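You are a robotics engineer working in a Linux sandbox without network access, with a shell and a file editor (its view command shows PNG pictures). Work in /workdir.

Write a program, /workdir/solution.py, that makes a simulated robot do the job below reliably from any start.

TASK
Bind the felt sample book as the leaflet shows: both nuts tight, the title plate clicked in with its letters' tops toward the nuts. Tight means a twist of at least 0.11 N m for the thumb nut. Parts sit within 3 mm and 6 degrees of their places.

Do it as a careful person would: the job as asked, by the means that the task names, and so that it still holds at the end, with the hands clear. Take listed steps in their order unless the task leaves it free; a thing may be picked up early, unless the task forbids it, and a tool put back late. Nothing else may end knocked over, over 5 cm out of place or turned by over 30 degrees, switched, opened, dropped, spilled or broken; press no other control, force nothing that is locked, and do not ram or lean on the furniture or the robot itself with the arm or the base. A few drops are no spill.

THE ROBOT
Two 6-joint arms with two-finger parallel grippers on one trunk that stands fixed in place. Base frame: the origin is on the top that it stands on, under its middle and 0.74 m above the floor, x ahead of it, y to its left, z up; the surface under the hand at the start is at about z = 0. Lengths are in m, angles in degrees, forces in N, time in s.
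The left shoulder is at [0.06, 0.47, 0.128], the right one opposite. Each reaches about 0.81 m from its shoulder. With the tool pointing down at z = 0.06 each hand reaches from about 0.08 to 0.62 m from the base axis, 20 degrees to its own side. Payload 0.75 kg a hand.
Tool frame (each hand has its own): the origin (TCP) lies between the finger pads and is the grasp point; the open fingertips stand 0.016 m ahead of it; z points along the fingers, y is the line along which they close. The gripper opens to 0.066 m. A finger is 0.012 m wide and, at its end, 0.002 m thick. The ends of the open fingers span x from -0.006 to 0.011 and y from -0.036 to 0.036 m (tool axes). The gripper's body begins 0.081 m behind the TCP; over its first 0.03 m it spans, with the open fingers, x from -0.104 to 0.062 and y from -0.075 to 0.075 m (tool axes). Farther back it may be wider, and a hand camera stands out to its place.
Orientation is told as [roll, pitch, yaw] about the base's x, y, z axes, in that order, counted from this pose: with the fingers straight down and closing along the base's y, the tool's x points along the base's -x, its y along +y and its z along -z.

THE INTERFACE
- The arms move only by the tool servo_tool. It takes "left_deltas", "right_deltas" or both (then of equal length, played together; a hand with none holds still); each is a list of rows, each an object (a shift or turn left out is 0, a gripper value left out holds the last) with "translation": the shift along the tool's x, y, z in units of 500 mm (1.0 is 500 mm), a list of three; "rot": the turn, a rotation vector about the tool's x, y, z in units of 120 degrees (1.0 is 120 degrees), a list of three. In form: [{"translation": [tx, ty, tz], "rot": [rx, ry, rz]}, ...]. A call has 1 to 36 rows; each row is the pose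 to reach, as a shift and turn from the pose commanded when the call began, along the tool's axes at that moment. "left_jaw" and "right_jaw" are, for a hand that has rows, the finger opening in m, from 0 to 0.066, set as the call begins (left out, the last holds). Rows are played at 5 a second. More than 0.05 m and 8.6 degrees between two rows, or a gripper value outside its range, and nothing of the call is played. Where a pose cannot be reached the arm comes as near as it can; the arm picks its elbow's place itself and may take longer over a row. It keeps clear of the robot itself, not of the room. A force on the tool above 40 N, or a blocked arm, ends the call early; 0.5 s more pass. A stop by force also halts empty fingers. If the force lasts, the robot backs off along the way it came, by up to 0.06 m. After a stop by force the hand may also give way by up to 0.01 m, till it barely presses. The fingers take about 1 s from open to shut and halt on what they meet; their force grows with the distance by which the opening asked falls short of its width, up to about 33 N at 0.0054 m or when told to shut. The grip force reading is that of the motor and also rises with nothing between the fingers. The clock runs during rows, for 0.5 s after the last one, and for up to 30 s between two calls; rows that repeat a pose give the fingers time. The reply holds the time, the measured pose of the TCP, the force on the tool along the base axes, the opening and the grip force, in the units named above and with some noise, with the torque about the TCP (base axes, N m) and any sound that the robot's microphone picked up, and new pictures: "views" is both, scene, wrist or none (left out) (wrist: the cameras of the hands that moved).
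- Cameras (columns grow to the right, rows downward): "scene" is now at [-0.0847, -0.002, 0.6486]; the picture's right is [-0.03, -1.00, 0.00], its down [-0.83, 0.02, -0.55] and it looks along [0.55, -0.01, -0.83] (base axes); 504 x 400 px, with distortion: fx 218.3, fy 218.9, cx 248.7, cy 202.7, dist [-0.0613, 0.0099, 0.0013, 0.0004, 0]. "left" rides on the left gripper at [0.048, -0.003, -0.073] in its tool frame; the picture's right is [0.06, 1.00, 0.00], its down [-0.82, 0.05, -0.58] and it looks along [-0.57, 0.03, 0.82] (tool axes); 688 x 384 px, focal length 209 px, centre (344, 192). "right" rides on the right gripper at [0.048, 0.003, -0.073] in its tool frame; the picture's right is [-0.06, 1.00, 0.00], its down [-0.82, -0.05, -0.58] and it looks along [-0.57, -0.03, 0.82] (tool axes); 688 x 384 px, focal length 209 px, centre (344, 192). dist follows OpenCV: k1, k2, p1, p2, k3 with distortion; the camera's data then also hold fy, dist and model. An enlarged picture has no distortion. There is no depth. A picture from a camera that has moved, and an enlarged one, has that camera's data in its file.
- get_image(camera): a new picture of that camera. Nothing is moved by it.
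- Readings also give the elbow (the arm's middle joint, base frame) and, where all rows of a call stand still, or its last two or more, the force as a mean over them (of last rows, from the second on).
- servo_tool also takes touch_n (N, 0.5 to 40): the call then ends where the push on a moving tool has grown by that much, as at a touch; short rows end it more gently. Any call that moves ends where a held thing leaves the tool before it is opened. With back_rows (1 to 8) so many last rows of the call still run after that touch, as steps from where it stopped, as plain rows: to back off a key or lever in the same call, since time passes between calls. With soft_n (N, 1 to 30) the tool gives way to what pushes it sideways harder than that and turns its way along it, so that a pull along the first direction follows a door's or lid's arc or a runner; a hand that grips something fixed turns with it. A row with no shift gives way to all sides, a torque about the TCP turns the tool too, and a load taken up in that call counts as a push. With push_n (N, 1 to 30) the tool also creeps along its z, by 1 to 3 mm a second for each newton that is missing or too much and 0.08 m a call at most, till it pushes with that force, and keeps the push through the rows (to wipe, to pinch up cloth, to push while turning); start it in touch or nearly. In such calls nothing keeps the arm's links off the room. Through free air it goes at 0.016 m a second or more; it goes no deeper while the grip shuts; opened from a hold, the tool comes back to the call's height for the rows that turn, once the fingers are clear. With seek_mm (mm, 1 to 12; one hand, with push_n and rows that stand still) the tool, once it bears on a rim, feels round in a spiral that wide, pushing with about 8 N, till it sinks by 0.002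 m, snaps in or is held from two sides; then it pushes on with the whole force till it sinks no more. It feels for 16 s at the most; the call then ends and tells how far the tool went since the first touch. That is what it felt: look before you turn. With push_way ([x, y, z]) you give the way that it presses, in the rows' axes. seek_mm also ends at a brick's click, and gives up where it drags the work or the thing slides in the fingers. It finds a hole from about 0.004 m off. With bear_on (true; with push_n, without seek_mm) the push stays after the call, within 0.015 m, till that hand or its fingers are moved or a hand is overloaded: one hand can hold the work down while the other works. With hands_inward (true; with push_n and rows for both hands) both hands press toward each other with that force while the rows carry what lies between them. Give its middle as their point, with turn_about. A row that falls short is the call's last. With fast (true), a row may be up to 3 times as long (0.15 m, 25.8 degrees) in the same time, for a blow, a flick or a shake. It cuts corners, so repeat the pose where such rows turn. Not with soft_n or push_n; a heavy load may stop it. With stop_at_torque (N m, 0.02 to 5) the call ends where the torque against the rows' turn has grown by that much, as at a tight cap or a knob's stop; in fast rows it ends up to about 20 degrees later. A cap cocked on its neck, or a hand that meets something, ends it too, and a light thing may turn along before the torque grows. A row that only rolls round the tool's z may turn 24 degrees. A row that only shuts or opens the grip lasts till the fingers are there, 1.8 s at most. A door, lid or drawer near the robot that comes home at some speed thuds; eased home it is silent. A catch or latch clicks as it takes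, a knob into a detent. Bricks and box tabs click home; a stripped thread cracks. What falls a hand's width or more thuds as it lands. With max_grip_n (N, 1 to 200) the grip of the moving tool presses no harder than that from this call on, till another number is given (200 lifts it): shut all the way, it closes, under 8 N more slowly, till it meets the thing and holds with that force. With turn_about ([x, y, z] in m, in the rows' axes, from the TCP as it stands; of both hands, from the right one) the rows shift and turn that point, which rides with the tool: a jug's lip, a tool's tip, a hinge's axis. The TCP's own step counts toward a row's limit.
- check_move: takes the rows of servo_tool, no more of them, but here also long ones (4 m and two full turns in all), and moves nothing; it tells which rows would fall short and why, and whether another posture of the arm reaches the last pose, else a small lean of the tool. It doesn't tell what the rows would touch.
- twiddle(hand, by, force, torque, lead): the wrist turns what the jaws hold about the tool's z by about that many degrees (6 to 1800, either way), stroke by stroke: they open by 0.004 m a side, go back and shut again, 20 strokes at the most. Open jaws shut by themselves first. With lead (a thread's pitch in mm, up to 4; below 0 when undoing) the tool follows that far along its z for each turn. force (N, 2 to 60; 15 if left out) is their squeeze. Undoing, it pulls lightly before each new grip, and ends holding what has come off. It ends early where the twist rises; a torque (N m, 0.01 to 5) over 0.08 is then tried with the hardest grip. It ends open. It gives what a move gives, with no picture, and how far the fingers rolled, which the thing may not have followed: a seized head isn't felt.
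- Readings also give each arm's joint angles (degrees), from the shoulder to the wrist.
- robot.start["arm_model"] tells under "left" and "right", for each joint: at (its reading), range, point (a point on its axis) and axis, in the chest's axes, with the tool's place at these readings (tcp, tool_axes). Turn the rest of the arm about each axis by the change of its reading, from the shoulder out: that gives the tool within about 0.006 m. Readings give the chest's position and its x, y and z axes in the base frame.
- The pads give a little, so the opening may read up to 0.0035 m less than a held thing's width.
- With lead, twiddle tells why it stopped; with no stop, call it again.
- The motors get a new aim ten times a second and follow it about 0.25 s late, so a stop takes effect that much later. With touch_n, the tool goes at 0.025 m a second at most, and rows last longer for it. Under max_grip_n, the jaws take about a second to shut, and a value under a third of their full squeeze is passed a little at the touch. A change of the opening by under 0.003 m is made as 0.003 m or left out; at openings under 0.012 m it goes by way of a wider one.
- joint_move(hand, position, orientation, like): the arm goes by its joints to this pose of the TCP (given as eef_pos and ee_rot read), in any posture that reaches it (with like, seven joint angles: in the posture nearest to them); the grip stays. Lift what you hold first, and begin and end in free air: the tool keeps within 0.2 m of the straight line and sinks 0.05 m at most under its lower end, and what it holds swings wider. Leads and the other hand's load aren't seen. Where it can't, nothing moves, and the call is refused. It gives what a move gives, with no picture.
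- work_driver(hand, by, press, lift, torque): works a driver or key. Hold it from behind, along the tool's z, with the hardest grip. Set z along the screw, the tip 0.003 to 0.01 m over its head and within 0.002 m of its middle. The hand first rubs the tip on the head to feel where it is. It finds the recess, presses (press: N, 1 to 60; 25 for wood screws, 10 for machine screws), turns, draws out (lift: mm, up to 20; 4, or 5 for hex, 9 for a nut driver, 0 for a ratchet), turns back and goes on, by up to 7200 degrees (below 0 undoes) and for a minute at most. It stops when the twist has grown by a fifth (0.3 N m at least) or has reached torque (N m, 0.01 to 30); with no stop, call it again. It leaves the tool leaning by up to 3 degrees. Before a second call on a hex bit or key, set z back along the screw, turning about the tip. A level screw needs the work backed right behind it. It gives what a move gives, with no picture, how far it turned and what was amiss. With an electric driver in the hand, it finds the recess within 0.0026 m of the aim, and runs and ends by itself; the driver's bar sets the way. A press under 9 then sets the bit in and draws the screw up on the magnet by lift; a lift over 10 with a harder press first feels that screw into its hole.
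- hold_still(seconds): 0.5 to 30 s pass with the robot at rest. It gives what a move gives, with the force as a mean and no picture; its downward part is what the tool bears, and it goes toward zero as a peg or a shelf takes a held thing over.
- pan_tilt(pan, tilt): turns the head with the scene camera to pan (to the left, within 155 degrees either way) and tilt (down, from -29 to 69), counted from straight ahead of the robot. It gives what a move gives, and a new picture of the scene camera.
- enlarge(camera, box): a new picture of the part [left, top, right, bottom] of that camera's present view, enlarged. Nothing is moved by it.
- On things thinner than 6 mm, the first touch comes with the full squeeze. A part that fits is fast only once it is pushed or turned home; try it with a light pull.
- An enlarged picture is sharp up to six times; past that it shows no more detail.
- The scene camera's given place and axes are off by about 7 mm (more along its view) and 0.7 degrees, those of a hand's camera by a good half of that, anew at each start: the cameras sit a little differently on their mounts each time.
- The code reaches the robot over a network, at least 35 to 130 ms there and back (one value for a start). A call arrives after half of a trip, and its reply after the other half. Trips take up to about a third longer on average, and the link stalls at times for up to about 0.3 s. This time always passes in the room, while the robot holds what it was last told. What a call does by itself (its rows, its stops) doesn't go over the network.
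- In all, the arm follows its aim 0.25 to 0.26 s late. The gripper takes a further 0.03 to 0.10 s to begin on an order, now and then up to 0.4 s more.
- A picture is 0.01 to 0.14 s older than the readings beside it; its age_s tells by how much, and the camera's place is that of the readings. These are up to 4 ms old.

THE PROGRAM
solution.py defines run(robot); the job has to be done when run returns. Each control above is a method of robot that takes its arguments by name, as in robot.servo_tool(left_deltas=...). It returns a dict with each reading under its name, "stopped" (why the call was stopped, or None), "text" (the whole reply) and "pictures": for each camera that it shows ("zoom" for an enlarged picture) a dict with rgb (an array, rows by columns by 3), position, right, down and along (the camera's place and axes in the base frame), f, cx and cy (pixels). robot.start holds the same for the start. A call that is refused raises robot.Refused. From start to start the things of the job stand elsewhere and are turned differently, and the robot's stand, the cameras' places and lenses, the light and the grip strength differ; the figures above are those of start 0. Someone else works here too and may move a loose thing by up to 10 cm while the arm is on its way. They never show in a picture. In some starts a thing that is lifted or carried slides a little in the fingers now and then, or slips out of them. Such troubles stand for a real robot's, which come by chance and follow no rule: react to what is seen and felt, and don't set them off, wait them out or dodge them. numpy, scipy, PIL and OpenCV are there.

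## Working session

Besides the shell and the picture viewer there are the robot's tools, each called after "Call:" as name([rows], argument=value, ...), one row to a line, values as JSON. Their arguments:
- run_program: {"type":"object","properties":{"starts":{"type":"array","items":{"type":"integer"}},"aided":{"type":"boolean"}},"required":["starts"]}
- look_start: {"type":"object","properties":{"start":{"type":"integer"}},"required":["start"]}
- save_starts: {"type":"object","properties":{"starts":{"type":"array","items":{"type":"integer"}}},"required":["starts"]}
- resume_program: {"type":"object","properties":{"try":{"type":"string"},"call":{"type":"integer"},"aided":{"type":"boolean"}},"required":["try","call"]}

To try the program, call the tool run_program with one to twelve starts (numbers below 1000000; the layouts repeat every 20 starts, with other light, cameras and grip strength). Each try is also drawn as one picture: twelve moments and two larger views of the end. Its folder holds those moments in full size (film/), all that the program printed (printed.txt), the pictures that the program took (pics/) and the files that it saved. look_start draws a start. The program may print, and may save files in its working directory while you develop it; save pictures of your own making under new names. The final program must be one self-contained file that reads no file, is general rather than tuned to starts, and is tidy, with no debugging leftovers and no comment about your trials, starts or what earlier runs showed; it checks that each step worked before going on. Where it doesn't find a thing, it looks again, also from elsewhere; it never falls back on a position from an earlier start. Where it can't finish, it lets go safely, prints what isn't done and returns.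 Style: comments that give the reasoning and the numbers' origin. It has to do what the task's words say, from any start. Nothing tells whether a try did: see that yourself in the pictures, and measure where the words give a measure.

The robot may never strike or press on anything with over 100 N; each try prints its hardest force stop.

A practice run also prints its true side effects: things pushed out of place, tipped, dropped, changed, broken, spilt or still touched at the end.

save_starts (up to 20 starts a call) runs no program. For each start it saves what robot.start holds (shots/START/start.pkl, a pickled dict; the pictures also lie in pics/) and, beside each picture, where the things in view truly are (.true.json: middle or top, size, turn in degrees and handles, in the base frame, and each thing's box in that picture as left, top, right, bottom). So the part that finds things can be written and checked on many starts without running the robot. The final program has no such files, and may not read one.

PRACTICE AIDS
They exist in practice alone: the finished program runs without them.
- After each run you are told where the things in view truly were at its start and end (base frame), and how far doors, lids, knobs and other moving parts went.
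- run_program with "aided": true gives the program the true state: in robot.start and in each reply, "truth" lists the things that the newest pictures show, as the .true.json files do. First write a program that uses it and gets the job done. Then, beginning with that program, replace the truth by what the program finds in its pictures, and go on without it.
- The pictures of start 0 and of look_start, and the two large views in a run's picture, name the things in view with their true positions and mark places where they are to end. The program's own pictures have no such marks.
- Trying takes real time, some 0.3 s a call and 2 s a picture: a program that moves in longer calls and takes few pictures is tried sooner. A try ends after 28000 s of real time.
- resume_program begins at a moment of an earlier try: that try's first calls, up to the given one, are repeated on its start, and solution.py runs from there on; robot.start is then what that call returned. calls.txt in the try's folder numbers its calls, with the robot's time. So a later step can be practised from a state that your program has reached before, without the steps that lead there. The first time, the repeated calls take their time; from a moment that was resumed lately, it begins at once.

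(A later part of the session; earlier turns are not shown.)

```bash
cd /workdir && cat src/a_vision.py
```

```text
from contextlib import suppress
from functools import lru_cache
from itertools import product

import cv2
import numpy as np
from scipy.linalg import block_diag
from scipy.ndimage import gaussian_filter1d
from scipy.optimize import lsq_linear
from scipy.spatial import ConvexHull
from scipy.spatial.transform import Rotation

MM = 0.001
DEG = np.pi / 180
UP = np.array([0.0, 0.0, 1.0])
CAMERA = "camera"
WALL = 0.7


# ---------------------------------------------------------------- poses

def pose(rot=None, at=(0, 0, 0)):
    T = np.eye(4)
    if rot is not None:
        T[:3, :3] = rot
    T[:3, 3] = at
    return T


def turn(vector):
    return Rotation.from_rotvec(vector).as_matrix()


def turn_vector(rot):
    return Rotation.from_matrix(rot).as_rotvec()


def inverse(T):
    return pose(T[:3, :3].T, -T[:3, :3].T @ T[:3, 3])


def apply(T, points):
    return np.asarray(points) @ T[:3, :3].T + T[:3, 3]


def unit(v):
    return v / np.maximum(np.linalg.norm(v, axis=-1, keepdims=True), 1e-12)


def nudged(T, step):
    """T shifted by step[:3] and turned by step[3:] about its own origin (outer axes)."""
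    return pose(turn(step[3:]) @ T[:3, :3], T[:3, 3] + step[:3])


def gap(goal, now):
    """The step for which nudged(now, step) is goal."""
    return np.r_[goal[:3, 3] - now[:3, 3], turn_vector(goal[:3, :3] @ now[:3, :3].T)]


# ---------------------------------------------------------------- shapes

class Solid:
    """A convex piece of one colour, in mm; colour None only hides what is behind it.

    A flat piece may have upright holes, each given as (x, y, radius).
    """

    def __init__(self, corners, colour, edges=True, holes=()):
        self.corners = np.array(corners, float) * MM
        self.colour = None if colour is None else np.array(colour, float)
        self.holes = np.array(holes, float) * MM
        hull = ConvexHull(self.corners)
        self.planes, face = np.unique(hull.equations.round(7), axis=0, return_inverse=True)
        face = face.ravel()
        found = []  # each edge: its two corners and the two faces that meet in it
        for i, (triangle, neighbours) in enumerate(zip(hull.simplices, hull.neighbors)):
            for k, j in enumerate(neighbours):
                if edges and colour is not None and face[i] < face[j]:
                    found.append([*np.delete(triangle, k), face[i], face[j]])
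        faces = self.planes[:, 2].argmin(), self.planes[:, 2].argmax()
        for x, y, radius in self.holes:
            for z in (self.corners[:, 2].min(), self.corners[:, 2].max()):
                found += [[len(self.corners) + k, len(self.corners) + (k + 1) % 24, *faces] for k in range(24)]
                self.corners = np.vstack([self.corners, ring(x, y, z, radius, 24)])
        self.edges = np.array(found, int).reshape(-1, 4)


def ring(x, y, z, radius, sides):
    angles = np.arange(sides) * 2 * np.pi / sides
    return np.c_[x + radius * np.cos(angles), y + radius * np.sin(angles), np.full(sides, z)]


def box(xs, ys, zs, colour, **more):
    return Solid([(x, y, z) for x in xs for y in ys for z in zs], colour, **more)


def drum(x, y, profile, colour, sides=16, **more):
    """An upright round piece; profile lists (radius, height)."""
    return Solid(np.vstack([ring(x, y, z, r, sides) for r, z in profile]), colour, **more)


def spread_of(shift, turning):
    """Covariance of a step, from standard deviations in mm and degrees (one each, or three)."""
    return np.diag(np.r_[np.broadcast_to(shift, 3) * MM, np.broadcast_to(turning, 3) * DEG] ** 2)


def turned_spread(spread, rot):
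    both = block_diag(rot, rot)
    return both @ spread @ both.T


def at_least(spread, least):
    """The spread, widened wherever it is narrower than a diagonal one."""
    scale = np.sqrt(np.outer(np.diag(least), np.diag(least)))
    values, vectors = np.linalg.eigh(spread / scale)
    return (vectors * np.maximum(values, 1)) @ vectors.T * scale


class Thing:
    """Solids at a pose T that is known within `spread`.

    A thing that rides on another, or on the CAMERA, goes with it, and its spread counts from there.
    """

    def __init__(self, name, solids, T, spread=None, rides=None):
        self.name, self.solids, self.T, self.spread, self.rides = name, solids, T, spread, rides

    def shape(self):
        return np.vstack([solid.corners for solid in self.solids])

    def corners(self):
        return apply(self.T, self.shape())


# ---------------------------------------------------------------- pictures

OPPONENTS = np.array([[1, -1, 0], [0.55, 0.55, -1.1]], np.float32)


def tones(rgb):
    """Log brightness and two hue ratios. A shadow changes the first and leaves the others."""
    light = rgb.mean(-1, keepdims=True) + 20
    return np.concatenate([np.log(light), rgb @ OPPONENTS.T / light], -1)


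def contrasts(profiles):
    """The steps in brightness and hue along colour profiles, relative to each one's mean brightness."""
    steps = np.diff(profiles, axis=1) / (profiles.mean((1, 2), keepdims=True) + 20)
    return np.concatenate([steps.mean(-1, keepdims=True), steps @ OPPONENTS.T], -1)


class View:
    """A picture, its lens, and T, where the camera is believed to be (x right, y down)."""

    def __init__(self, picture, T):
        rgb = np.ascontiguousarray(picture["rgb"])
        self.f, self.centre = picture["f"], np.array([picture["cx"], picture["cy"]]) - 0.5
        if "dist" in picture:
            K = np.array([[self.f, 0, self.centre[0]], [0, picture["fy"], self.centre[1]], [0, 0, 1]])
            plain = np.array([[self.f, 0, self.centre[0]], [0, self.f, self.centre[1]], [0, 0, 1]])
            rgb = cv2.undistort(rgb, K, np.array(picture["dist"], float), None, plain)
        self.rgb, self.T = rgb.astype(np.float32), T
        self.size = np.array(rgb.shape[1::-1])
        self.blurred = {}

    def smooth(self, scale):
        if scale not in self.blurred:
            self.blurred[scale] = cv2.GaussianBlur(self.rgb, (0, 0), 0.7 * scale)
        return self.blurred[scale]

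    def project(self, points):
        local = apply(inverse(self.T), points)
        return local[..., :2] / np.maximum(local[..., 2:], 1e-6) * self.f + self.centre

    def rays(self, pixels):
        flat = (np.asarray(pixels, float) - self.centre) / self.f
        return np.concatenate([flat, np.ones_like(flat[..., :1])], -1) @ self.T[:3, :3].T

    def on_level(self, pixels, z):
        rays = self.rays(pixels)
        return self.T[:3, 3] + rays * (z - self.T[2, 3]) / rays[..., 2:]

    def blur(self, thing):
        """By how many pixels a thing's edges may be off."""
        size = np.linalg.norm(thing.corners() - thing.T[:3, 3], axis=1).mean()
        variance = np.linalg.eigvalsh(thing.spread[:3, :3] + thing.spread[3:, 3:] * size ** 2)[-1]
        return self.f * np.sqrt(variance) / np.linalg.norm(thing.T[:3, 3] - self.T[:3, 3])

    def holds(self, pixels, margin=0):
        return np.all((pixels >= margin) & (pixels <= self.size - 1 - margin), axis=-1)


def camera_pose(picture):
    axes = np.column_stack([picture["right"], picture["down"], picture["along"]])
    return pose(Rotation.from_matrix(axes).as_matrix(), picture["position"])


def sample(image, pixels):
    flat = np.asarray(pixels, np.float32).reshape(-1, 2)
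    rows = -(-len(flat) // 1000)
    padded = np.zeros((rows * 1000, 2), np.float32)
    padded[:len(flat)] = flat
    out = cv2.remap(image, padded.reshape(rows, 1000, 2), None, cv2.INTER_LINEAR,
                    borderMode=cv2.BORDER_REPLICATE)
    return out.reshape(rows * 1000, -1)[:len(flat)].reshape(*np.shape(pixels)[:-1], -1)


def render(view, things, pixels):
    """Colour, depth and index of the thing that the model shows at these pixels.

    The colour is NaN where it is unknown: on the robot and beyond the model.
    """
    shape = pixels.shape[:-1]
    pixels = pixels.reshape(-1, 2)
    rays = view.rays(pixels)
    depth = np.full(len(rays), np.inf)
    colour = np.full((len(rays), 3), np.nan)
    owner = np.full(len(rays), -1)
    u, v = pixels.T.copy()
    for index, thing in enumerate(things):
        to_camera = inverse(view.T) @ thing.T
        eye = apply(inverse(thing.T), view.T[:3, 3])
        for solid in thing.solids:
            local = apply(to_camera, solid.corners)
            if local[:, 2].max() < 0.005:
                continue
            flat = local[:, :2] / np.maximum(local[:, 2:], 1e-4) * view.f + view.centre
            low, high = flat.min(0), flat.max(0)
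            near = np.flatnonzero((u >= low[0]) & (u <= high[0]) & (v >= low[1]) & (v <= high[1]))
            if not len(near):
                continue
            normals = solid.planes[:, :3] @ thing.T[:3, :3].T
            slope = rays[near] @ normals.T
            with np.errstate(divide="ignore", invalid="ignore"):
                t = -(solid.planes[:, :3] @ eye + solid.planes[:, 3]) / slope
            entries = np.where(slope < 0, t, -np.inf)
            face = entries.argmax(1)
            enter = entries.max(1)
            leave = np.where(slope > 0, t, np.inf).min(1)
            hit = (enter < leave) & (enter > 0) & (enter < depth[near])
            # Light comes from above: upright faces show about two thirds as bright.
            shade = 0.65 + 0.35 * np.clip(normals[face, 2], 0, 1)
            for x, y, radius in solid.holes:
                way = (rays[near] @ thing.T[:3, :3])[:, :2]
                enters, leaves = (np.linalg.norm(eye[:2] + way * d[:, None] - [x, y], axis=1) < radius
                                  for d in (enter, leave))
                hit &= ~(enters & leaves)
                shade[enters], enter[enters] = WALL, leave[enters]
            near = near[hit]
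            depth[near], owner[near] = enter[hit], index
            colour[near] = np.nan if solid.colour is None else shade[hit, None] * solid.colour
    return colour.reshape(*shape, 3), depth.reshape(shape), owner.reshape(shape)


def outline(view, thing, spacing):
    """Points on the outlines of a thing's solids, their edges' directions (its own axes), and weights."""
    eye = apply(inverse(thing.T), view.T[:3, 3])
    starts, ends, tags = [], [], []
    for number, solid in enumerate(thing.solids):
        facing = solid.planes[:, :3] @ eye + solid.planes[:, 3] > 0
        edges = solid.edges[facing[solid.edges[:, 2]] != facing[solid.edges[:, 3]]]
        starts.append(solid.corners[edges[:, 0]])
        ends.append(solid.corners[edges[:, 1]])
        tags.append(np.c_[np.full(len(edges), number), edges[:, :2]])
    starts, ends, tags = np.concatenate(starts), np.concatenate(ends), np.concatenate(tags)
    # Cut every edge into 1 mm bits, then keep one bit for each `spacing` pixels.
    counts = np.ceil(np.linalg.norm(ends - starts, axis=1) / MM).astype(int)
    edge = np.repeat(np.arange(len(counts)), counts)
    share = (np.arange(len(edge)) - np.repeat(np.cumsum(counts) - counts, counts) + 0.5) / counts[edge]
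    bit = (ends - starts)[edge] / counts[edge, None]
    points = starts[edge] + share[:, None] * (ends - starts)[edge]
    pixels = view.project(apply(thing.T, points))
    length = np.linalg.norm(view.project(apply(thing.T, points + bit)) - pixels, axis=1)
    length = np.where(view.holds(pixels, 2), np.minimum(length, spacing), 0)
    keep = np.diff(np.floor(np.cumsum(length) / spacing), prepend=0) > 0
    return points[keep], unit(bit[keep]), np.c_[tags[edge], share][keep]


class Edges:
    """The model's edges, looked for in a picture.

    Across each edge the model's colour profile is slid along the picture's, so that
    neighbouring edges and side faces are allowed for. Steps are scale / 2 pixels, and
    score holds the correlation for up to reach * scale pixels either way.
    """

    def __init__(self, view, things, wanted, scale, reach):
        self.view, self.step, self.slide = view, scale / 2, int(2 * reach)
        parts = [(things[i].T, i, *outline(view, things[i], 3.5 + 1.5 * scale)) for i in wanted]
        index = np.concatenate([np.full(len(p), i) for _, i, p, _, _ in parts])
        tags = np.concatenate([p for _, _, _, _, p in parts])
        world = np.concatenate([apply(T, p) for T, _, p, _, _ in parts])
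        ahead = np.concatenate([apply(T, p + d * 1e-4) for T, _, p, d, _ in parts])
        pixels = view.project(world)
        tangent = unit(view.project(ahead) - pixels)
        normal = tangent[:, ::-1] * [1, -1]

        def across(steps, sideways=0.0):
            return (pixels + sideways * tangent)[:, None] + steps[:, None] * normal[:, None]

        half = 8
        steps = (np.arange(-half, half) + 0.5) * self.step
        # The two profiles beside a point differ at corners, where an edge has no one normal.
        colour = render(view, things, np.stack([across(steps, -1.2), across(steps, 1.2)]))[0]
        depth = render(view, things, across(np.array([-0.02, 0.02])))[1].min(1)
        model = tones(colour.mean(0))
        jump = model[:, half] - model[:, half - 1]
        use = (np.isfinite(model).all((1, 2)) & view.holds(across(steps[[0, -1]])).all(1)
               & (depth > apply(inverse(view.T), world)[:, 2] - 0.7 * MM)
               & (np.abs(colour[0] - colour[1]).max(2).mean(1) < 6)
               & (np.linalg.norm(jump, axis=1) > 0.12))
        pixels, tangent, normal, jump = pixels[use], tangent[use], normal[use], jump[use]
        self.index, self.points, self.tags = index[use], world[use], tags[use]
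        self.pixels, self.normal = pixels, normal
        self.score = np.zeros((len(pixels), 2 * self.slide + 1))
        if not len(pixels):
            return
        # Where the hue changes, brightness gets little say, as shadows lie beside most parts.
        say = np.ones_like(jump)[:, None]
        say[:, 0, 0] = np.clip(1.1 - 3 * np.linalg.norm(jump[:, 1:], axis=1), 0.3, 1)
        model = contrasts(gaussian_filter1d(colour.mean(0)[use], 1.9, axis=1, mode="nearest")) * say
        steps = (np.arange(-half - self.slide, half + self.slide) + 0.5) * self.step
        seen = np.mean([sample(view.smooth(scale), across(steps, s)) for s in (-1.5, 0, 1.5)], axis=0)
        window = np.hanning(2 * half + 1)[1:-1]
        seen = np.lib.stride_tricks.sliding_window_view(contrasts(seen) * say, len(window), axis=1)
        power = np.einsum("nwc,nwc,w->n", model, model, window)[:, None]
        # The added power keeps faint grain from correlating as well as a real edge.
        self.score = np.einsum("nscw,nwc,w->ns", seen, model, window) / np.sqrt(
            power * (np.einsum("nscw,nscw,w->ns", seen, seen, window) + 0.04 * power))

    def slopes(self, about):
        """How far each edge moves across itself (pixels) for a step of its thing about a point."""
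        local = apply(inverse(self.view.T), self.points)
        flat = local[:, :2] / local[:, 2:]
        shift = np.c_[self.normal, -np.sum(self.normal * flat, axis=1)] * self.view.f / local[:, 2:]
        shift = shift @ self.view.T[:3, :3].T
        return np.c_[shift, np.cross(self.points - about, shift)]

    def vote(self, slopes, mean, spread):
        """The step, from a normal prior, that most edges agree with (cross-entropy search)."""
        random = np.random.default_rng(0)
        gain = np.pad(np.clip(self.score - 0.5, 0, None), ((0, 0), (1, 1)))
        rows = np.arange(len(gain))
        stiffness = np.linalg.inv(spread)
        best, cloud = mean[None], spread
        for count in (1500, 500, 500, 300, 300, 300):
            tries = best[random.integers(len(best), size=count)]
            tries = np.vstack([best, tries + random.standard_normal((count, 6)) @ np.linalg.cholesky(cloud).T])
            columns = np.rint(tries @ slopes.T / self.step).astype(int) + self.slide + 1
            worth = gain[rows, columns.clip(0, gain.shape[1] - 1)].sum(1)
            worth -= 0.5 * np.einsum("ni,ij,nj->n", tries - mean, stiffness, tries - mean)
            best = tries[np.argsort(-worth)[:25]]
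            cloud = 0.4 * np.cov(best.T) + 0.1 * cloud
        return best[0]

    def peaks(self, expected):
        """Each edge's offset (pixels) and correlation at its best peak near the expected offset."""
        offsets = np.arange(-self.slide, self.slide + 1) * self.step
        near = self.score - ((offsets - expected[:, None]) / (12 * self.step)) ** 2
        inner = self.score[:, 1:-1]
        summit = (inner >= self.score[:, :-2]) & (inner >= self.score[:, 2:])
        best = np.where(summit, near[:, 1:-1], -9).argmax(1) + 1
        rows = np.arange(len(best))
        before, peak, after = (self.score[rows, best + k] for k in (-1, 0, 1))
        fine = np.clip(0.5 * (after - before) / np.maximum(2 * peak - before - after, 1e-6), -1, 1)
        return offsets[best] + fine * self.step, np.where(summit[rows, best - 1], peak, 0)


def fit(view, things, free, levels, camera=None, marks=()):
    """Move the free things, and the camera if its spread is given, onto the picture's edges.

    marks are things that stay put and tell where the camera is. levels lists (scale, reach)
    from coarse to fine. Returns the last edges, with how well each was met, and the
    covariance that is left (the camera's block first).
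    """
    blocks = ([] if camera is None else [view]) + free
    stiffness = np.linalg.inv(block_diag(*[camera if b is view else b.spread for b in blocks]))
    believed = [b.T.copy() for b in blocks]
    riders = [[t for t in things if t.rides == (CAMERA if b is view else b)] for b in blocks]
    # A step of the camera moves all that does not ride on it, the other way.
    sways = np.array([[(t is b or t in own) - (b is view) for t in things] for b, own in zip(blocks, riders)])
    wanted = [i for i, t in enumerate(things) if t in free or t in marks or t.rides in free and t.spread is not None]
    for scale, reach in levels:
        edges = Edges(view, things, wanted, scale, reach)
        slopes = np.hstack([edges.slopes(b.T[:3, 3]) * sway[edges.index, None] for b, sway in zip(blocks, sways)])
        mean = np.concatenate([gap(T, b.T) for T, b in zip(believed, blocks)])
        wide = len(blocks) == 1 and reach > 4
        step = edges.vote(slopes, mean, np.linalg.inv(stiffness)) if wide else 0 * mean
        for k in range(8):
            if k % 3 == 0:
                offsets, peak = edges.peaks(slopes @ step)
            miss = offsets - slopes @ step
            noise = scale * max(0.4, 0.7 ** k * reach / 4)
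            # Neighbouring points share their errors, so four of them count as one.
            weight = np.clip((peak - 0.55) / 0.25, 0, 1) / (1 + (miss / noise / 2) ** 2) ** 2 / noise ** 2 / 4
            information = slopes.T @ (slopes * weight[:, None]) + stiffness
            step = np.linalg.solve(information, slopes.T @ (weight * offsets) + stiffness @ mean)
        before = [b.T for b in blocks]
        for b, own in zip(blocks, step.reshape(-1, 6)):
            b.T = nudged(b.T, own)
        for b, T, own in zip(blocks, before, riders):
            carry = b.T @ inverse(T)
            believed = [carry @ was if other in own else was for was, other in zip(believed, blocks)]
            for thing in own:
                thing.T = carry @ thing.T
    edges.miss, edges.peak, edges.offsets = offsets - slopes @ step, peak, offsets
    edges.met = (peak > 0.7) & (np.abs(edges.miss) < 1.2 * scale)
    return edges, np.linalg.inv(information)


def coarse_levels(blur):
    """The levels that catch edges lying off by a standard deviation of `blur` pixels."""
    scale = np.clip(blur / 4, 1, 6)
    return [] if blur < 2 else [(scale, 10)] + [(scale / 2, 4)] * int(scale > 2)


def level_pose(at, yaw=0.0):
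    return pose(turn(UP * yaw), at)


def from_above(centre, pixel, side):
    """An empty, square view straight down on a point from far up, x to the right."""
    return View({"rgb": np.zeros((side, side, 3)), "f": 5 / pixel, "cx": side / 2, "cy": side / 2},
                pose(np.diag([1.0, -1.0, -1.0]), centre + 5 * UP))


def all_pixels(view):
    return np.stack(np.meshgrid(*map(np.arange, view.size)), -1).astype(float)


def unlike(seen, colour):
    """How badly tones match a colour, up to 9. Brightness counts least, as shadows change it."""
    return np.minimum(np.sum(((seen - tones(colour)) / [0.35, 0.13, 0.2]) ** 2, axis=-1), 9)


def true_tones(view, things, pixels):
    """The picture's tones at these pixels, with its exposure and colour cast taken out."""
    grid = all_pixels(view)[::8, ::8]
    ratio = render(view, things, grid)[0] / (sample(view.rgb, grid) + 1)
    known = np.isfinite(ratio[..., 0])
    return tones((sample(view.rgb, pixels) + 1) * (np.median(ratio[known], axis=0) if known.any() else 1))


def presence(view, things, thing):
    """The share of a thing's visible face that looks more like it than like what lies behind it."""
    flat = view.project(thing.corners())
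    pixels = np.stack(np.meshgrid(*np.linspace(flat.min(0), flat.max(0), 60).T), -1).reshape(-1, 2)
    pixels = pixels[view.holds(pixels)]
    own, _, owner = render(view, things, pixels)
    behind = render(view, [t for t in things if t is not thing], pixels)[0]
    telling = (owner == things.index(thing)) & (unlike(tones(own), behind) > 2)
    if telling.sum() < 30:
        return 0.0
    seen = true_tones(view, things, pixels[telling])
    return np.mean(unlike(seen, own[telling]) < unlike(seen, behind[telling]))


def dark_shift(view, points, span):
    """The shift, up to span each way, that lays these points nearest to the outline of what is dark."""
    dark = cv2.threshold(view.smooth(1).mean(-1).astype(np.uint8), 0, 1, cv2.THRESH_OTSU)[1]
    distance = sum(cv2.distanceTransform(side, cv2.DIST_L2, 3) for side in (dark, 1 - dark))
    shifts = np.stack(np.meshgrid(*[np.linspace(-span, span, 25)] * 3), -1).reshape(-1, 1, 3)
    return shifts[sample(distance, view.project(points + shifts)).mean((1, 2)).argmin(), 0]


def likely_places(view, others, part, near, allowed):
    """Where the part, laid flat, would explain the picture better than the other things do.

    Gives up to three (point that its middle is seen against, yaw), the best first.
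    """
    pixel = 1.5 * MM
    ground = from_above(near, pixel, 340)
    points = ground.on_level(all_pixels(ground), near[2])
    pixels = view.project(points)
    expected = render(view, others, pixels)[0]
    usable = view.holds(pixels) & np.isfinite(expected[..., 0]) & allowed(points)
    seen = true_tones(view, others, pixels)
    misfit = np.nan_to_num(unlike(seen, expected))
    sketch = from_above(part.middle, pixel, 101)
    pattern = render(sketch, [Thing("", part.solids, np.eye(4))], all_pixels(sketch))[0]
    colours = np.unique([solid.colour for solid in part.solids], axis=0)
    gains = [((misfit - unlike(seen, colour)) * usable).astype(np.float32) for colour in colours]
    masks = [np.isclose(pattern, colour, atol=1).all(-1).astype(np.float32) for colour in colours]
    yaws = np.arange(0, 360, part.yaw_step)
    scores = np.array([sum(cv2.filter2D(gain, -1, cv2.warpAffine(mask, turning, mask.shape))
                           for gain, mask in zip(gains, masks))
                       for turning in (cv2.getRotationMatrix2D(tuple(sketch.centre), yaw, 1) for yaw in yaws.tolist())])
    best, found = scores.max(0) / np.sum(masks) * allowed(points), []
    while len(found) < 3 and best.max() > 1.2:
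        row, column = np.unravel_index(best.argmax(), best.shape)
        found.append((points[row, column], yaws[scores[:, row, column].argmax()] * DEG, best.max()))
        best[np.linalg.norm(points - points[row, column], axis=-1) < 0.8 * part.width] = 0
    return found


def ways_to_lie(view, others, part, place, yaw):
    """The poses in which the part could rest where it is seen, each as (worth, pose, spread)."""
    own = part.shape() - part.middle
    xs, ys, _ = np.linspace(own.min(0), own.max(0), 30).T
    footprint = view.project(place + np.array([(x, y, 0) for x in xs for y in ys]) @ turn(UP * yaw).T)
    behind = view.T[2, 3] + view.rays(footprint)[:, 2] * render(view, others, footprint)[1]
    # It rests on the lowest or the highest of what is under it; a rail takes up a twentieth of a page.
    floors = np.unique(np.percentile(np.clip(behind, 0, 0.05), [10, 96], method="nearest").round(3))
    ways = []
    for (worth, tilt, spread), heading, floor in product(part.postures, part.look_alike, floors):
        rot = turn(UP * (yaw + heading)) @ turn(tilt)
        at = view.on_level(view.project(place), floor - (own @ rot[2]).min())
        ways.append((worth, pose(rot, at - rot @ part.middle), spread))
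    return ways


def weigh(view, others, part, ways):
    """Fit each way to a picture. Edges that are met add to its worth and missed ones take from it."""
    weighed = []
    for worth, T, spread in ways:
        trial = Thing(part.name, part.solids, T, spread)
        edges, after = fit(view, others + [trial], [trial], coarse_levels(view.blur(trial)) + [(1.5, 3), (1, 3)])
        # The next picture's camera is itself a little off.
        weighed.append((worth + 2 * edges.met.sum() - len(edges.met), trial.T,
                        np.diag(np.minimum(np.diag(spread), np.diag(after + spread_of(1, 2))))))
    weighed.sort(key=lambda way: -way[0])
    return [way for way in weighed if way[0] > weighed[0][0] - 35]


def clearance(one, other):
    """A lower bound for the distance between two things, from their solids' face planes."""
    def gaps(thing, facing):
        corners = apply(inverse(thing.T) @ facing.T, facing.shape())
        firsts = np.cumsum([0] + [len(solid.corners) for solid in facing.solids[:-1]])
        return np.array([np.minimum.reduceat(corners @ solid.planes[:, :3].T + solid.planes[:, 3], firsts).max(1)
                         for solid in thing.solids])
    return np.maximum(gaps(one, other), gaps(other, one).T).min()
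```

```bash
cd /workdir && cat tools/tail.py tools/capture.py tools/summ2.py tools/sabotage.py; cat /tmp/sub.py
```

```text
# ---- development only
import pickle as _pickle, time as _time, traceback as _tb
np.set_printoptions(suppress=True, precision=2, linewidth=200)
_LOG, _LOOKS = [], []
def _overlay(view, E, S=1.5, gain=1.6):
    im = cv2.resize(np.clip(view.rgb * gain, 0, 255).astype('u1'), None, fx=S, fy=S, interpolation=cv2.INTER_LINEAR)
    for a, n, o, m, p in zip(E.pixels, E.normal, E.offsets, E.miss, E.peak):
        a = a + n * (o - m)
        pt = lambda q: tuple(np.round(((q + 0.5) * S - 0.5) * 16).astype(int))
        c = (255, 0, 0) if p < 0.7 else (0, 255, 255) if abs(m) < 0.5 else (255, 0, 255)
        cv2.circle(im, pt(a), 14, c, -1, cv2.LINE_AA, 4)
        if p >= 0.7: cv2.line(im, pt(a), pt(a + n * m * 4), c, 1, cv2.LINE_AA, 4)
    return im
def _note(self, arm, view, things, edges, blur):
    n = len(_LOOKS)
    print(f"  look {n} call {len(_LOG)} {arm.side} blur {blur:.1f} met {edges.met.mean():.2f} of {len(edges.met)}",
          *[f"{t.name}:{edges.met[edges.index == i].sum()}/{(edges.index == i).sum()}" for i, t in enumerate(things) if t is arm.held or t is self.kit.back or t in self.kit.nuts])
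    cv2.imwrite(f"look{n:03d}.jpg", _overlay(view, edges)[..., ::-1], [cv2.IMWRITE_JPEG_QUALITY, 88])
    _LOOKS.append(dict(call=len(_LOG), side=arm.side, q=arm.q, T=view.T, f=view.f, errors=arm.errors, eye=arm.eye, tool=arm.tool(), opening=arm.opening,
                       nuts=[t.T for t in self.kit.nuts], things={t.name: t.T for t in things}, held=arm.held and arm.held.name))
Binder.note = _note
class _Logged:
    def __init__(s, robot): s._r = robot; s.start = robot.start; s.Refused = robot.Refused
    def __getattr__(s, name):
        def call(**k):
            r = getattr(s._r, name)(**k)
            _LOG.append((name, k, {a: b for a, b in r.items() if a != "pictures"}))
            if r.get("stopped"): print("  STOPPED", len(_LOG), name, r["stopped"])
            return r
        return call
def _checkpoint(self, name):
    state = dict(self.__dict__); robot = state.pop("robot")
    for a in self.arms: a.robot = None; a.reply = {k: v for k, v in a.reply.items() if k != "pictures"}
    class P(_pickle.Pickler):
        def persistent_id(s, o): return o.__name__ if isinstance(o, type) and o.__name__ in ("Arm", "Kit", "Part", "Nut", "Thing", "Solid", "View") else None
    P(open(f"state{len(_LOG):04d}.pkl", "wb")).dump(state)
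    for a in self.arms: a.robot = robot
    print("CHECKPOINT", len(_LOG), name)
Binder.checkpoint = _checkpoint
def _restore(robot, path):
    class U(_pickle.Unpickler):
        def persistent_load(s, n): return globals()[n]
    b = Binder.__new__(Binder); b.__dict__.update(U(open(path, "rb")).load()); b.robot = robot
    for a in b.arms: a.robot = robot
    _LOG.extend([None] * int(path[-8:-4]))
    return b
_MOVES = []
_follow = Arm.follow
def _logged_follow(self, path, touching=False, **o):
    q0, trim = self.q, self.trim.copy()
    r = _follow(self, path, touching, **o)
    _MOVES.append((self.side, q0, np.array(path), self.q, trim, touching, self.chain(path[-1])[1][2], len(_LOG)))
    return r
Arm.follow = _logged_follow
_run = run
def run(robot):
    t = _time.time()
    try:
        _run(_Logged(robot))
    except Exception:
        print(_tb.format_exc()[-1500:])
    _pickle.dump(dict(log=_LOG, looks=_LOOKS, moves=_MOVES), open("log.pkl", "wb"))
    print("real", round(_time.time() - t), "cpu", round(_time.process_time()))
def _resume(robot, path, first, count=99, last=None, working=None, offset=None):
    b = _restore(robot, '/workdir/runs/' + path); old = b.kit; b.kit = kit = Kit(old.board.T)
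    pairs = list(zip([kit.back, *kit.pages, kit.plate, *kit.nuts], [old.back, *old.pages, old.plate, *old.nuts]))
    for n, o in pairs:
        if hasattr(o, 'home'): n.home = o.home
        n.T, n.spread, n.last, n.seat, n.rides = o.T, o.spread, o.last, o.seat, kit.back if o.rides is old.back else None
    if offset: _LOG.extend([None] * (offset - len(_LOG)))
    for a in b.arms:
        a.read(robot.start)
        if working: a.resync()
    if working: b.working = b.arms[working == 'right']
    left = [(b.add_page, p) for p in kit.pages] + [(b.add_nut, n) for n in kit.nuts] + [(b.add_plate, kit.plate)]
    if last is not None:
        left[first][1].lose(); left[first][1].last = np.array(last) * MM
    for step, part in left[first:first + count]:
        print("==", part.name); b.persist(step, part); b.checkpoint(part.name)
    b.park(b.working)
import builtins as _b
_TRACE = open("trace.txt", "w")
def print(*a, **k):
    _b.print(*a, **k, file=_TRACE, flush=True)
    if not str(a[0]).startswith((" ", "CHECK", "==", "fingers", "board")): _b.print(*a, **k)
_engage = Binder.engage
_R = np.random.default_rng(int(_time.time() * 1e3) % 100000)
def _trial_engage(self, arm, entry, beside, aligned, **k):
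    def over(height, aside=0):
        return arm.arched(self.kit.back.T @ pose(at=aside * np.ones(3)) @ entry, height)
    self.travel(arm, over(0.015, beside) @ inverse(arm.grip))
    for _ in range(3):
        a = np.r_[_R.uniform(-1.5, 1.5, 2), 0] * MM
        arm.move(over(0.007, beside) @ inverse(arm.grip), pace=8 * MM)
        self.look_at_held(arm)
        arm.move(over(0.004, a) @ inverse(arm.grip), pace=8 * MM)
        arm.settle(over(0.0025, a), arm.grip, aligned * [1.5, 1.5, 1, 1, 1, 1], tries=25)
        o0, q0 = self.offset(arm, entry) / leeway_of(1, 1), arm.q
        o0[:2] -= gap(over(o0[2] * MM), over(0))[:2] / MM
        a = np.r_[o0[:2], 0] * MM
        arm.nudge(over(-0.005, a), arm.grip, aligned * [0.9, 0.9, 1.7, 2.5, 2, 0.9], touching=True)
        o1 = self.offset(arm, entry) / leeway_of(1, 1)
        print("   trial", arm.side, o0, o1, (arm.q - q0) / DEG, (_MOVES[-1][2][-1] - q0) / DEG)
        arm.nudge(over(0.005, a), arm.grip, aligned * [0.9, 0.9, 1.7, 2.5, 2, 0.9], touching=True)
        arm.move(raised(arm.tool(), 0.004), touching=True)
    return _engage(self, arm, entry, beside, aligned, **k)
Binder.engage = _trial_engage
def _run(robot):
    b = Binder(robot); b.prepare()
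    for p in b.kit.pages:
        print("==", p.name); b.persist(b.add_page, p)
    b.park(b.working)
import sys,re,glob
for pat in sys.argv[1:]:
  for d in sorted(glob.glob(f'/workdir/runs/{pat}*')):
    t=open(d+('/trace.txt' if __import__('os').path.exists(d+'/trace.txt') else '/printed.txt')).read(); print('##',d.split('/')[-1])
    for part in t.split('\n== ')[1:]:
        name=part.split('\n')[0]; row=[name]; ways=None; n=0
        for l in part.split('\n')[1:]:
            if l.startswith('  ways'): ways=re.findall(r'\((-?\d+), (\d+)\)',l)[:1]+[[round(float(x)) for x in re.findall(r'\] \[(.*)\]',l)[0].split()]] if '(' in l else None; n+=1
            elif l.startswith('  look') or l.startswith('  cand'): continue
            else:
                if ways: row.append(f'seen{n}x{ways[0][0]}@{ways[0][1]}deg{ways[1]}'.replace(' ','')); ways=None; n=0
                if 'DROPPED' in l: row.append('DROP'+l.split()[1]+str([round(float(x)) for x in re.findall(r'\[(.*)\]',l)[0].split()]).replace(' ',''))
                elif l.startswith('  lay out'): row.append('LAY')
                elif 'STOPPED' in l: row.append('STOP'+l.split()[1])
                elif l and not l.startswith(' ') and not l.startswith('CHECK') and 'purpose' not in l: row.append('!'+l.replace(name+': ','')[:60]+'!')
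        c=lambda w:len(re.findall(r'\n +'+w,part))
        print('  ',*row,f"b{c('beside')}l{c('ledge')}"+(f" s{c('stroke')}d{c('dry')}" if 'nut' in name else ''))
_play, _FUSE, _RNG = Arm.play, {}, []
def _dropping_play(self, aims, jaw=None, **o):
    part = self.held
    if not _RNG: _RNG.append(np.random.default_rng(int(abs(np.sum(self.robot.start["left_eef_pos"]) * 1e4 + self.robot.start["pictures"]["scene"]["rgb"].sum())) + _SEED))
    if part is not None:
        fuse = _FUSE.setdefault(id(part), int(_RNG[0].integers(3, 27)))
        if 0 <= fuse < len(aims):
            _FUSE[id(part)] = -1
            if fuse: _play(self, aims[:fuse], jaw, **o)
            _play(self, [self.aim] * 2, min(0.066, self.opening + 0.008))
            _play(self, [self.aim], 0)
            print("  DROPPED", len(_LOG), part.name, (self.tool() @ self.grip)[:3, 3] / MM)
            raise Setback("dropped on purpose")
        _FUSE[id(part)] = fuse - len(aims) if fuse >= 0 else -1
    _play(self, aims, jaw, **o)
Arm.play = _dropping_play
_SEED = 0
def sub(f,a,b,n=1):
    f='/workdir/src/'+{'a':'a_vision','b':'b_kit','c':'c_arm','d':'d_job'}[f]+'.py'
    s=open(f).read(); assert s.count(a)>=1,(f,a); assert n==0 or s.count(a)==n,(f,a,s.count(a)); open(f,'w').write(s.replace(a,b))
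def between(f,a,b,new):
    f='/workdir/src/'+{'a':'a_vision','b':'b_kit','c':'c_arm','d':'d_job'}[f]+'.py'
    s=open(f).read(); assert s.count(a)==1,(f,a,s.count(a)); i=s.index(a); j=s.index(b,i+len(a)) if b else len(s); open(f,'w').write(s[:i]+new+s[j:])
```

```bash
cd /workdir && sed -n 408,475p src/d_job.py; ls runs | tail -30; cat tools/lk.py tools/mont.py
```

```text
            raise Setback("it is not in the fingers as it should be")

    def offset(self, arm, place):
        """How far the held part is from a place in the back cover's axes."""
        return gap(arm.tool() @ arm.grip, self.kit.back.T @ place)

    def engage(self, arm, entry, beside, aligned, sink=-0.005, under=-0.002):
        """Lower the held part to `sink` above an entry (back cover's axes); it has to be seen `under` that height.

        It first waits `beside` the entry, where it does not hide it from the camera.
        """
        def over(height, aside=0):
            return arm.arched(self.kit.back.T @ pose(at=aside * np.ones(3)) @ entry, height)

        def show(what):
            print("  ", what, self.offset(arm, entry) / leeway_of(1, 1), arm.reply[f"{arm.side}_force"])

        self.travel(arm, over(0.015, beside) @ inverse(arm.grip))
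        for _ in range(6):
            arm.move(over(0.007, beside) @ inverse(arm.grip), pace=8 * MM)
            self.look_at_held(arm)
            show("beside")
            arm.move(over(0.004) @ inverse(arm.grip), pace=8 * MM)
            arm.settle(over(0.0025), arm.grip, aligned, tries=25)
            show("aligned")
            for _ in range(3):  # a step down lands within about 1.5 mm
                arm.nudge(over(sink), arm.grip, aligned * [0.9, 0.9, 1.7, 2.5, 2, 0.9], touching=True)
                show("engaged")
                if self.offset(arm, entry)[2] < sink + 0.0025:
                    break
            if self.offset(arm, entry)[2] < under:
                self.look_at_held(arm)
                show("seen")
                if self.offset(arm, entry)[2] < under:
                    return
            touched = arm.tool()
            arm.move(raised(touched, 0.008), touching=True)
            if arm.held in self.kit.nuts and not self.book_shows(arm, IN_NEST):
                show("bitten")
                return arm.move(touched, pace=4 * MM, touching=True)  # it has bitten after all, and lifts the book
        raise Setback("it does not go on")

    def check_seat(self, part):
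        """The part has to show in its seat, and the cover not 2 mm above it, where the posts widen."""
        for spread in (IN_NEST, JOLTED):
            self.kit.bind(part)
            self.kit.back.spread = spread
            if part is self.kit.cover:
                part.spread = at_least(part.spread, spread_of([0.1, 0.1, 3], [2, 2, 0.1]))
            view = self.look(self.working, self.kit.back.corners())
            if part in view.found:
                break
        share, off = presence(view, view.things, part), gap(part.T, self.kit.back.T @ part.seat)
        print("  lies", part in view.found, f"{share:.2f}", off / leeway_of(1, 1))
        if share < 0.6 or part is self.kit.cover and off[2] > 0.7 * MM:
            part.rides = None
            raise Setback("it does not lie in its seat")

    # ------------------------------------------------------------ the pages

    def add_page(self, page):
        if self.kit.hangs(page) and not page.misses:  # a grip on it would tip the book
            page.misses = 1
            self.shove(page, apply(page.T, [0.003, 0, page.rise]), self.kit.back.T[:3, 0], -0.008 * UP)
            raise Setback("it hung on the posts")
        if self.kit.seated(page):  # it may have fallen into place
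            with suppress(Setback):
                return self.check_seat(page)
049_start108
049_start109
049_start110
049_start111
049_start112
049_start119
050_start121
050_start123
050_start130
050_start133
050_start136
050_start140
050_start146
050_start152
051_start121
051_start123
051_start130
051_start133
051_start136
051_start140
051_start146
051_start152
052_start121
052_start123
052_start130
052_start133
052_start136
052_start140
052_start146
052_start152
import sys,pickle,json,glob,os; sys.path[:0]=['.','tools']
import importlib.util
exec(''.join(open(f).read() for f in sorted(glob.glob('/workdir/src/*.py'))))
exec(open('/workdir/tools/tail.py').read().split('def _note')[0])
from PIL import Image
def picture(f):
    j=json.load(open(f[:-4]+'.json')); j['rgb']=np.array(Image.open(f).convert('RGB')); return j
def runlog(run): return pickle.load(open(f'/workdir/runs/{run}/log.pkl','rb'))
def show(ims,cols,scale=1,out='pics/m.png'):
    while len(ims)%cols: ims.append(np.zeros_like(ims[0]))
    a=np.vstack([np.hstack(ims[i:i+cols]) for i in range(0,len(ims),cols)])
    Image.fromarray(cv2.resize(a,None,fx=scale,fy=scale,interpolation=cv2.INTER_AREA)).save(out)
overlay=_overlay
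def views_of(run):
    L=runlog(run); fs=sorted(f for f in glob.glob(f'/workdir/runs/{run}/pics/*.png') if 'scene' not in f)
    fs=fs[len(fs)-len(L['looks']):]
    out=[]
    for f,l in zip(fs,L['looks']):
        v=View(picture(f),l['T']); assert abs(v.f-l['f'])<1e-6,(f,v.f,l['f'])
        kit=Kit(l['things']['board'])
        for t in kit.things(): t.T=l['things'].get(t.name,t.T)
        out.append((v,kit,Thing('fingers',finger_solids(l['opening']),l['things']['fingers']),l))
    return out
def shape(V,name,build,P,spread=None,levels=((2,4),(1,4),(1,4),(1,3))):
    keys=list(P); n=len(V); spread=spread_of(0.5,0.4) if spread is None else spread
    T0=[l['things'][name] for *_,l in V]
    for scale,reach in levels:
        rows=[];offs=[];ws=[];Es=[];so=build(P); ds=[build({**P,k:P[k]+0.01}) for k in keys]; ths=[]
        for vi,(v,kit,fg,l) in enumerate(V):
            things=kit.things()+[fg]; th=[t for t in things if t.name==name][0]; th.solids=so; ths.append(th); T=th.T
            E=Edges(v,things,[things.index(th)],scale,reach); off,peak=E.peaks(np.zeros(len(E.index)))
            J=E.slopes(T[:3,3]); Jp=np.zeros((len(off),len(keys)))
            for j,s2 in enumerate(ds):
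                for i,tag in enumerate(E.tags):
                    m,a,b=map(int,tag[:3]); c=(s2[m].corners-so[m].corners)/0.01
                    Jp[i,j]=J[i,:3]@T[:3,:3]@(c[a]*(1-tag[3])+c[b]*tag[3])
            A=np.zeros((len(off),6*n)); A[:,6*vi:6*vi+6]=J
            rows.append(np.hstack([A,Jp])); offs.append(off); ws.append(np.clip((peak-0.6)/0.2,0,1)); E.offsets,E.peak,E.miss=off,peak,off; Es.append(E)
        J,off,w0=np.vstack(rows),np.concatenate(offs),np.concatenate(ws); d=np.zeros(J.shape[1])
        pr=block_diag(*[np.linalg.inv(spread)]*n,np.eye(len(keys))*4)
        for it in range(8):
            w=w0/(1+((off-J@d)/scale/1.2)**2)/scale**2; H=J.T@(J*w[:,None])+pr
            d=np.linalg.solve(H,J.T@(w*off)+pr@np.r_[np.concatenate([gap(a,t.T) for a,t in zip(T0,ths)]),np.zeros(len(keys))])
        for i,t in enumerate(ths): t.T=nudged(t.T,d[6*i:6*i+6])
        P={k:P[k]+x for k,x in zip(keys,d[6*n:])}
    print(name,{k:round(float(x),2) for k,x in P.items()},np.sqrt(np.diag(np.linalg.inv(H)))[6*n:],'rms',np.median(np.abs(off)))
    return [overlay(v[0],E,S=1) for v,E in zip(V,Es)]
def state(path):
    class U(pickle.Unpickler):
        def persistent_load(s, n): return globals()[n]
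    b = Binder.__new__(Binder); b.__dict__.update(U(open('/workdir/runs/'+path, "rb")).load()); b.robot = None
    return b
def rebuild(run):
    """(view, kit, fingers, look) for each look, with pictures matched by call number."""
    L=runlog(run); fs=sorted(glob.glob(f'/workdir/runs/{run}/pics/*.png'),key=lambda f:int(os.path.basename(f).split('_')[0]))
    fs=[f for f in fs if 'scene' not in f]; fs=fs[len(fs)-len(L['looks']):]
    def get(i):
        l=L['looks'][i]; v=View(picture(fs[i]),l['T']); assert abs(v.f-l['f'])<1e-6
        kit=Kit(l['things']['board'])
        for t in kit.things(): t.T=l['things'].get(t.name)
        for t,T in zip(kit.nuts,l.get('nuts',[l['things'].get('thumb nut'),None])): t.T=T
        for p in kit.pages+[kit.plate]:
            if p.T is not None and p.name!=l['held'] and np.linalg.norm(gap(p.T,kit.back.T@p.seat)[:3])<0.003: p.rides=kit.back
        kit.disturb()
        return v,kit,Thing('fingers',finger_solids(l['opening']),l['things']['fingers'],rides=CAMERA),l
    return get,L
def replay(G,looks,name,place,hide=lambda kit:None,n=6):
    """Offline recognise over logged looks."""
    get,L=G; ways=[]
    for i in looks:
        v,kit,fg,l=get(i); part=kit.nuts[0] if name=='nut' else [p for p in kit.pages+[kit.plate] if p.name==name][0]
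        part.T=None; hide(kit); others=kit.things()+[fg]
        if not ways:
            for pl,yaw,_ in likely_places(v,others,part,place,kit.within)[:1]: ways=ways_to_lie(v,others,part,pl,yaw)
        t=time.process_time(); k=len(ways); ways=weigh(v,others,part,ways)
        print(' ',i,k,[(int(w),int(np.arccos(T[2,2])/DEG),int(np.arctan2(T[1,0],T[0,0])/DEG)) for w,T,_ in ways[:n]],ways and apply(ways[0][1],part.middle)/MM,f'{time.process_time()-t:.1f}s')
    return ways
import time
import sys
from PIL import Image, ImageDraw
# usage: mont.py out cols scale gain files...
out,cols,scale,gain=sys.argv[1],int(sys.argv[2]),float(sys.argv[3]),float(sys.argv[4])
fs=sys.argv[5:]
ims=[Image.open(f).convert('RGB') for f in fs]
w=max(i.width for i in ims);h=max(i.height for i in ims)
w=int(w*scale);h=int(h*scale)
rows=(len(ims)+cols-1)//cols
W=Image.new('RGB',(w*cols,h*rows))
for k,i in enumerate(ims):
    i=i.resize((int(i.width*scale),int(i.height*scale)),Image.LANCZOS).point(lambda v:min(255,int(v*gain)))
    ImageDraw.Draw(i).text((3,3),fs[k].split('/')[-1],fill=(255,255,0))
    W.paste(i,((k%cols)*w,(k//cols)*h))
W.save(out)
```

```bash
cd /workdir && grep -n "green" -A40 runs/052_start133/trace.txt | grep -v "trial\|aligned" | head -60 | cut -c1-200
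```

```text
20:== green leaf
21-  look 10 call 35 left blur 1.6 met 0.94 of 595 back cover:26/28 thumb nut:0/0 thumb nut:6/12
22-  shut 0.0508 [ -17.64   -4.04    0.44 1000.  ]
23:  look 11 call 41 left blur 1.5 met 0.91 of 600 back cover:30/36 green leaf:194/224 thumb nut:0/0 thumb nut:35/41
24-   back moved [ 1.8  -0.15  0.01  0.   -0.    0.11] grip [ 1.93 -0.4  -0.44 -0.97  0.08  0.17]
26:  look 12 call 48 left blur 0.6 met 0.89 of 573 back cover:18/34 green leaf:191/222 thumb nut:0/0 thumb nut:33/39
27-   back moved [ 0.73  0.02  0.   -0.    0.    0.16] grip [ 0.06 -0.    0.04  0.05 -0.08 -0.04]
29:  look 13 call 55 left blur 0.5 met 0.92 of 581 back cover:25/33 green leaf:187/218 thumb nut:0/0 thumb nut:40/43
30-   back moved [ 0.22 -0.02  0.   -0.   -0.    0.29] grip [-0.03 -0.01 -0.07 -0.12 -0.26  0.06]
32:  look 14 call 70 left blur 0.4 met 0.90 of 578 back cover:20/34 green leaf:187/216 thumb nut:0/0 thumb nut:36/40
33-   back moved [ 0.58 -0.08  0.01 -0.   -0.    0.12] grip [-0.12  0.02 -0.05 -0.07 -0.42  0.02]
34-   beside [-13.28  -2.15   5.69  -0.43  -0.13  -0.  ] [-0.6, 2.0, -1.5]
36-   engaged [-0.08  0.01  0.2   0.33  0.35 -0.03] [-0.5, 1.7, 2.4]
37-   engaged [ 0.02 -0.19  0.21  0.31  0.33 -0.03] [-3.5, 5.6, 0.2]
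38-   engaged [ 0.52 -0.56  0.23  0.19  0.3   0.1 ] [1.6, -2.4, 3.6]
39:  look 15 call 86 left blur 0.4 met 0.90 of 551 back cover:0/7 green leaf:182/214 thumb nut:0/0 thumb nut:29/37
40-   back moved [-0.02  0.09 -0.   -0.   -0.    0.01] grip [-0.03 -0.01  0.07  0.13 -0.07  0.  ]
41-   beside [-11.72  -2.27   7.25  -0.15  -0.     0.28] [-1.5, 0.5, -0.6]
43-   engaged [ 0.05 -0.07  0.44  0.12  0.32  0.09] [-0.4, 1.3, 0.5]
44-   engaged [ 0.15 -0.29  0.34  0.08  0.36  0.05] [-2.0, 2.0, 0.7]
45-   engaged [ 0.21 -0.35  0.31  0.25  0.47  0.07] [0.0, 1.3, 3.3]
46:  look 16 call 100 left blur 0.4 met 0.90 of 559 back cover:0/6 green leaf:184/216 thumb nut:0/0 thumb nut:28/35
47-   back moved [0. 0. 0. 0. 0. 0.] grip [ 0.    0.01 -0.01 -0.03 -0.13  0.04]
48-   beside [-11.65  -2.45   6.68  -0.15  -0.38   0.28] [1.0, -1.9, -0.7]
50-   engaged [ 0.58 -0.78  0.45  0.16  0.05 -0.21] [0.2, -2.0, 3.0]
51-   engaged [ 0.68 -0.78  0.46  0.13  0.07 -0.15] [1.0, -1.6, 4.2]
52-   engaged [ 0.68 -0.78  0.46  0.13  0.07 -0.15] [1.1, -2.0, 3.8]
53:  look 17 call 123 left blur 0.4 met 0.91 of 580 back cover:20/27 green leaf:188/219 thumb nut:0/0 thumb nut:34/41
54-   back moved [ 0.02  0.    0.    0.    0.   -0.19] grip [-0.01 -0.   -0.15 -0.19  0.06  0.05]
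55-   beside [-12.16  -3.04   6.91  -0.08  -0.33   0.27] [1.0, -2.0, -0.7]
57-   engaged [0.18 0.07 0.59 0.13 0.23 0.09] [-0.6, 2.0, 2.1]
58-   engaged [ 0.29 -0.17  0.6   0.04  0.21  0.06] [1.8, -2.7, 3.9]
59-   engaged [ 0.28 -0.14  0.6   0.11  0.22  0.09] [0.9, -1.4, 4.4]
60:  look 18 call 143 left blur 0.3 met 0.91 of 589 back cover:29/34 green leaf:188/220 thumb nut:0/0 thumb nut:36/40
61-   back moved [ 0.32 -0.38  0.    0.01 -0.    0.07] grip [ 0.02  0.03 -0.15 -0.24  0.11  0.06]
62-   beside [-12.12  -1.95   5.72   0.02  -0.38   0.06] [0.4, -1.3, -0.7]
64-   engaged [ 0.38 -0.12  0.34  0.24  0.17 -0.16] [-1.7, 3.4, 1.0]
65-   engaged [ 0.48 -0.22  0.33  0.25  0.18 -0.12] [1.2, -2.3, 5.5]
66-   engaged [ 0.48 -0.2   0.33  0.28  0.2  -0.12] [1.2, -1.2, 4.1]
67:  look 19 call 151 left blur 0.3 met 0.91 of 578 back cover:23/31 green leaf:184/217 thumb nut:0/0 thumb nut:29/35
68-   back moved [ 0.14 -0.01  0.    0.    0.   -0.21] grip [ 0.03 -0.03 -0.01  0.14 -0.11  0.  ]
69-   beside [-11.94  -2.19   6.73  -0.21  -0.15   0.21] [2.4, -3.7, 0.2]
71-   engaged [-0.12 -0.27  0.19  0.17  0.12 -0.03] [-0.6, 1.2, 1.4]
72-   engaged [ 0.44 -1.37  0.46 -0.08 -0.11  0.12] [-1.6, 1.7, 2.3]
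73-   engaged [ 0.44 -1.27  0.45 -0.07 -0.1   0.12] [1.3, -2.1, 4.0]
74:green leaf: it does not go on
75-  look 20 call 169 left blur 1.1 met 0.88 of 615 back cover:3/28 thumb nut:7/7 thumb nut:9/10
76-  candidate [260.77 166.99  20.  ] 4.7288303
77-  look 21 call 171 left blur 0.9 met 0.78 of 515 back cover:9/34 thumb nut:7/9 thumb nut:7/10
78-  ways [(207, 0), (200, 1), (199, 2), (199, 2), (198, 2), (198, 2), (198, 1), (198, 1)] [278.66 167.43  20.02]
79-  look 22 call 174 right blur 1.4 met 0.91 of 472 back cover:149/170 thumb nut:0/0 thumb nut:62/62
80-  look 23 call 177 left blur 1.0 met 0.95 of 583 back cover:25/27 thumb nut:0/0 thumb nut:6/12
81-  shut 0.0508 [ -17.57   -3.35    0.01 1000.  ]
82:  look 24 call 183 left blur 1.2 met 0.93 of 584 back cover:23/23 green leaf:199/230 thumb nut:0/0 thumb nut:33/37
83-   back moved [ 0.48  0.02  0.   -0.   -0.03 -0.27] grip [ 1.61 -0.41 -0.35 -0.53  0.02 -0.15]
85:  look 25 call 189 left blur 0.5 met 0.93 of 587 back cover:34/35 green leaf:198/228 thumb nut:0/0 thumb nut:37/41
86-   back moved [ 0.26  0.13 -0.   -0.01 -0.03  0.32] grip [ 0.06  0.03 -0.18 -0.24 -0.27  0.03]
88:  look 26 call 196 left blur 0.4 met 0.93 of 597 back cover:37/38 green leaf:195/224 thumb nut:0/0 thumb nut:39/43
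89-   back moved [ 0.12 -0.08  0.   -0.   -0.03  0.05] grip [-0.06 -0.01 -0.06 -0.09 -0.06  0.05]
91:  look 27 call 206 left blur 0.4 met 0.92 of 581 back cover:33/35 green leaf:193/224 thumb nut:0/0 thumb nut:34/39
```

```bash
cd /workdir && python tools/mont.py pics/m.png 2 0.75 1 runs/052_start133/look{011,014,022,023}.jpg
```

```text
(no output)
```

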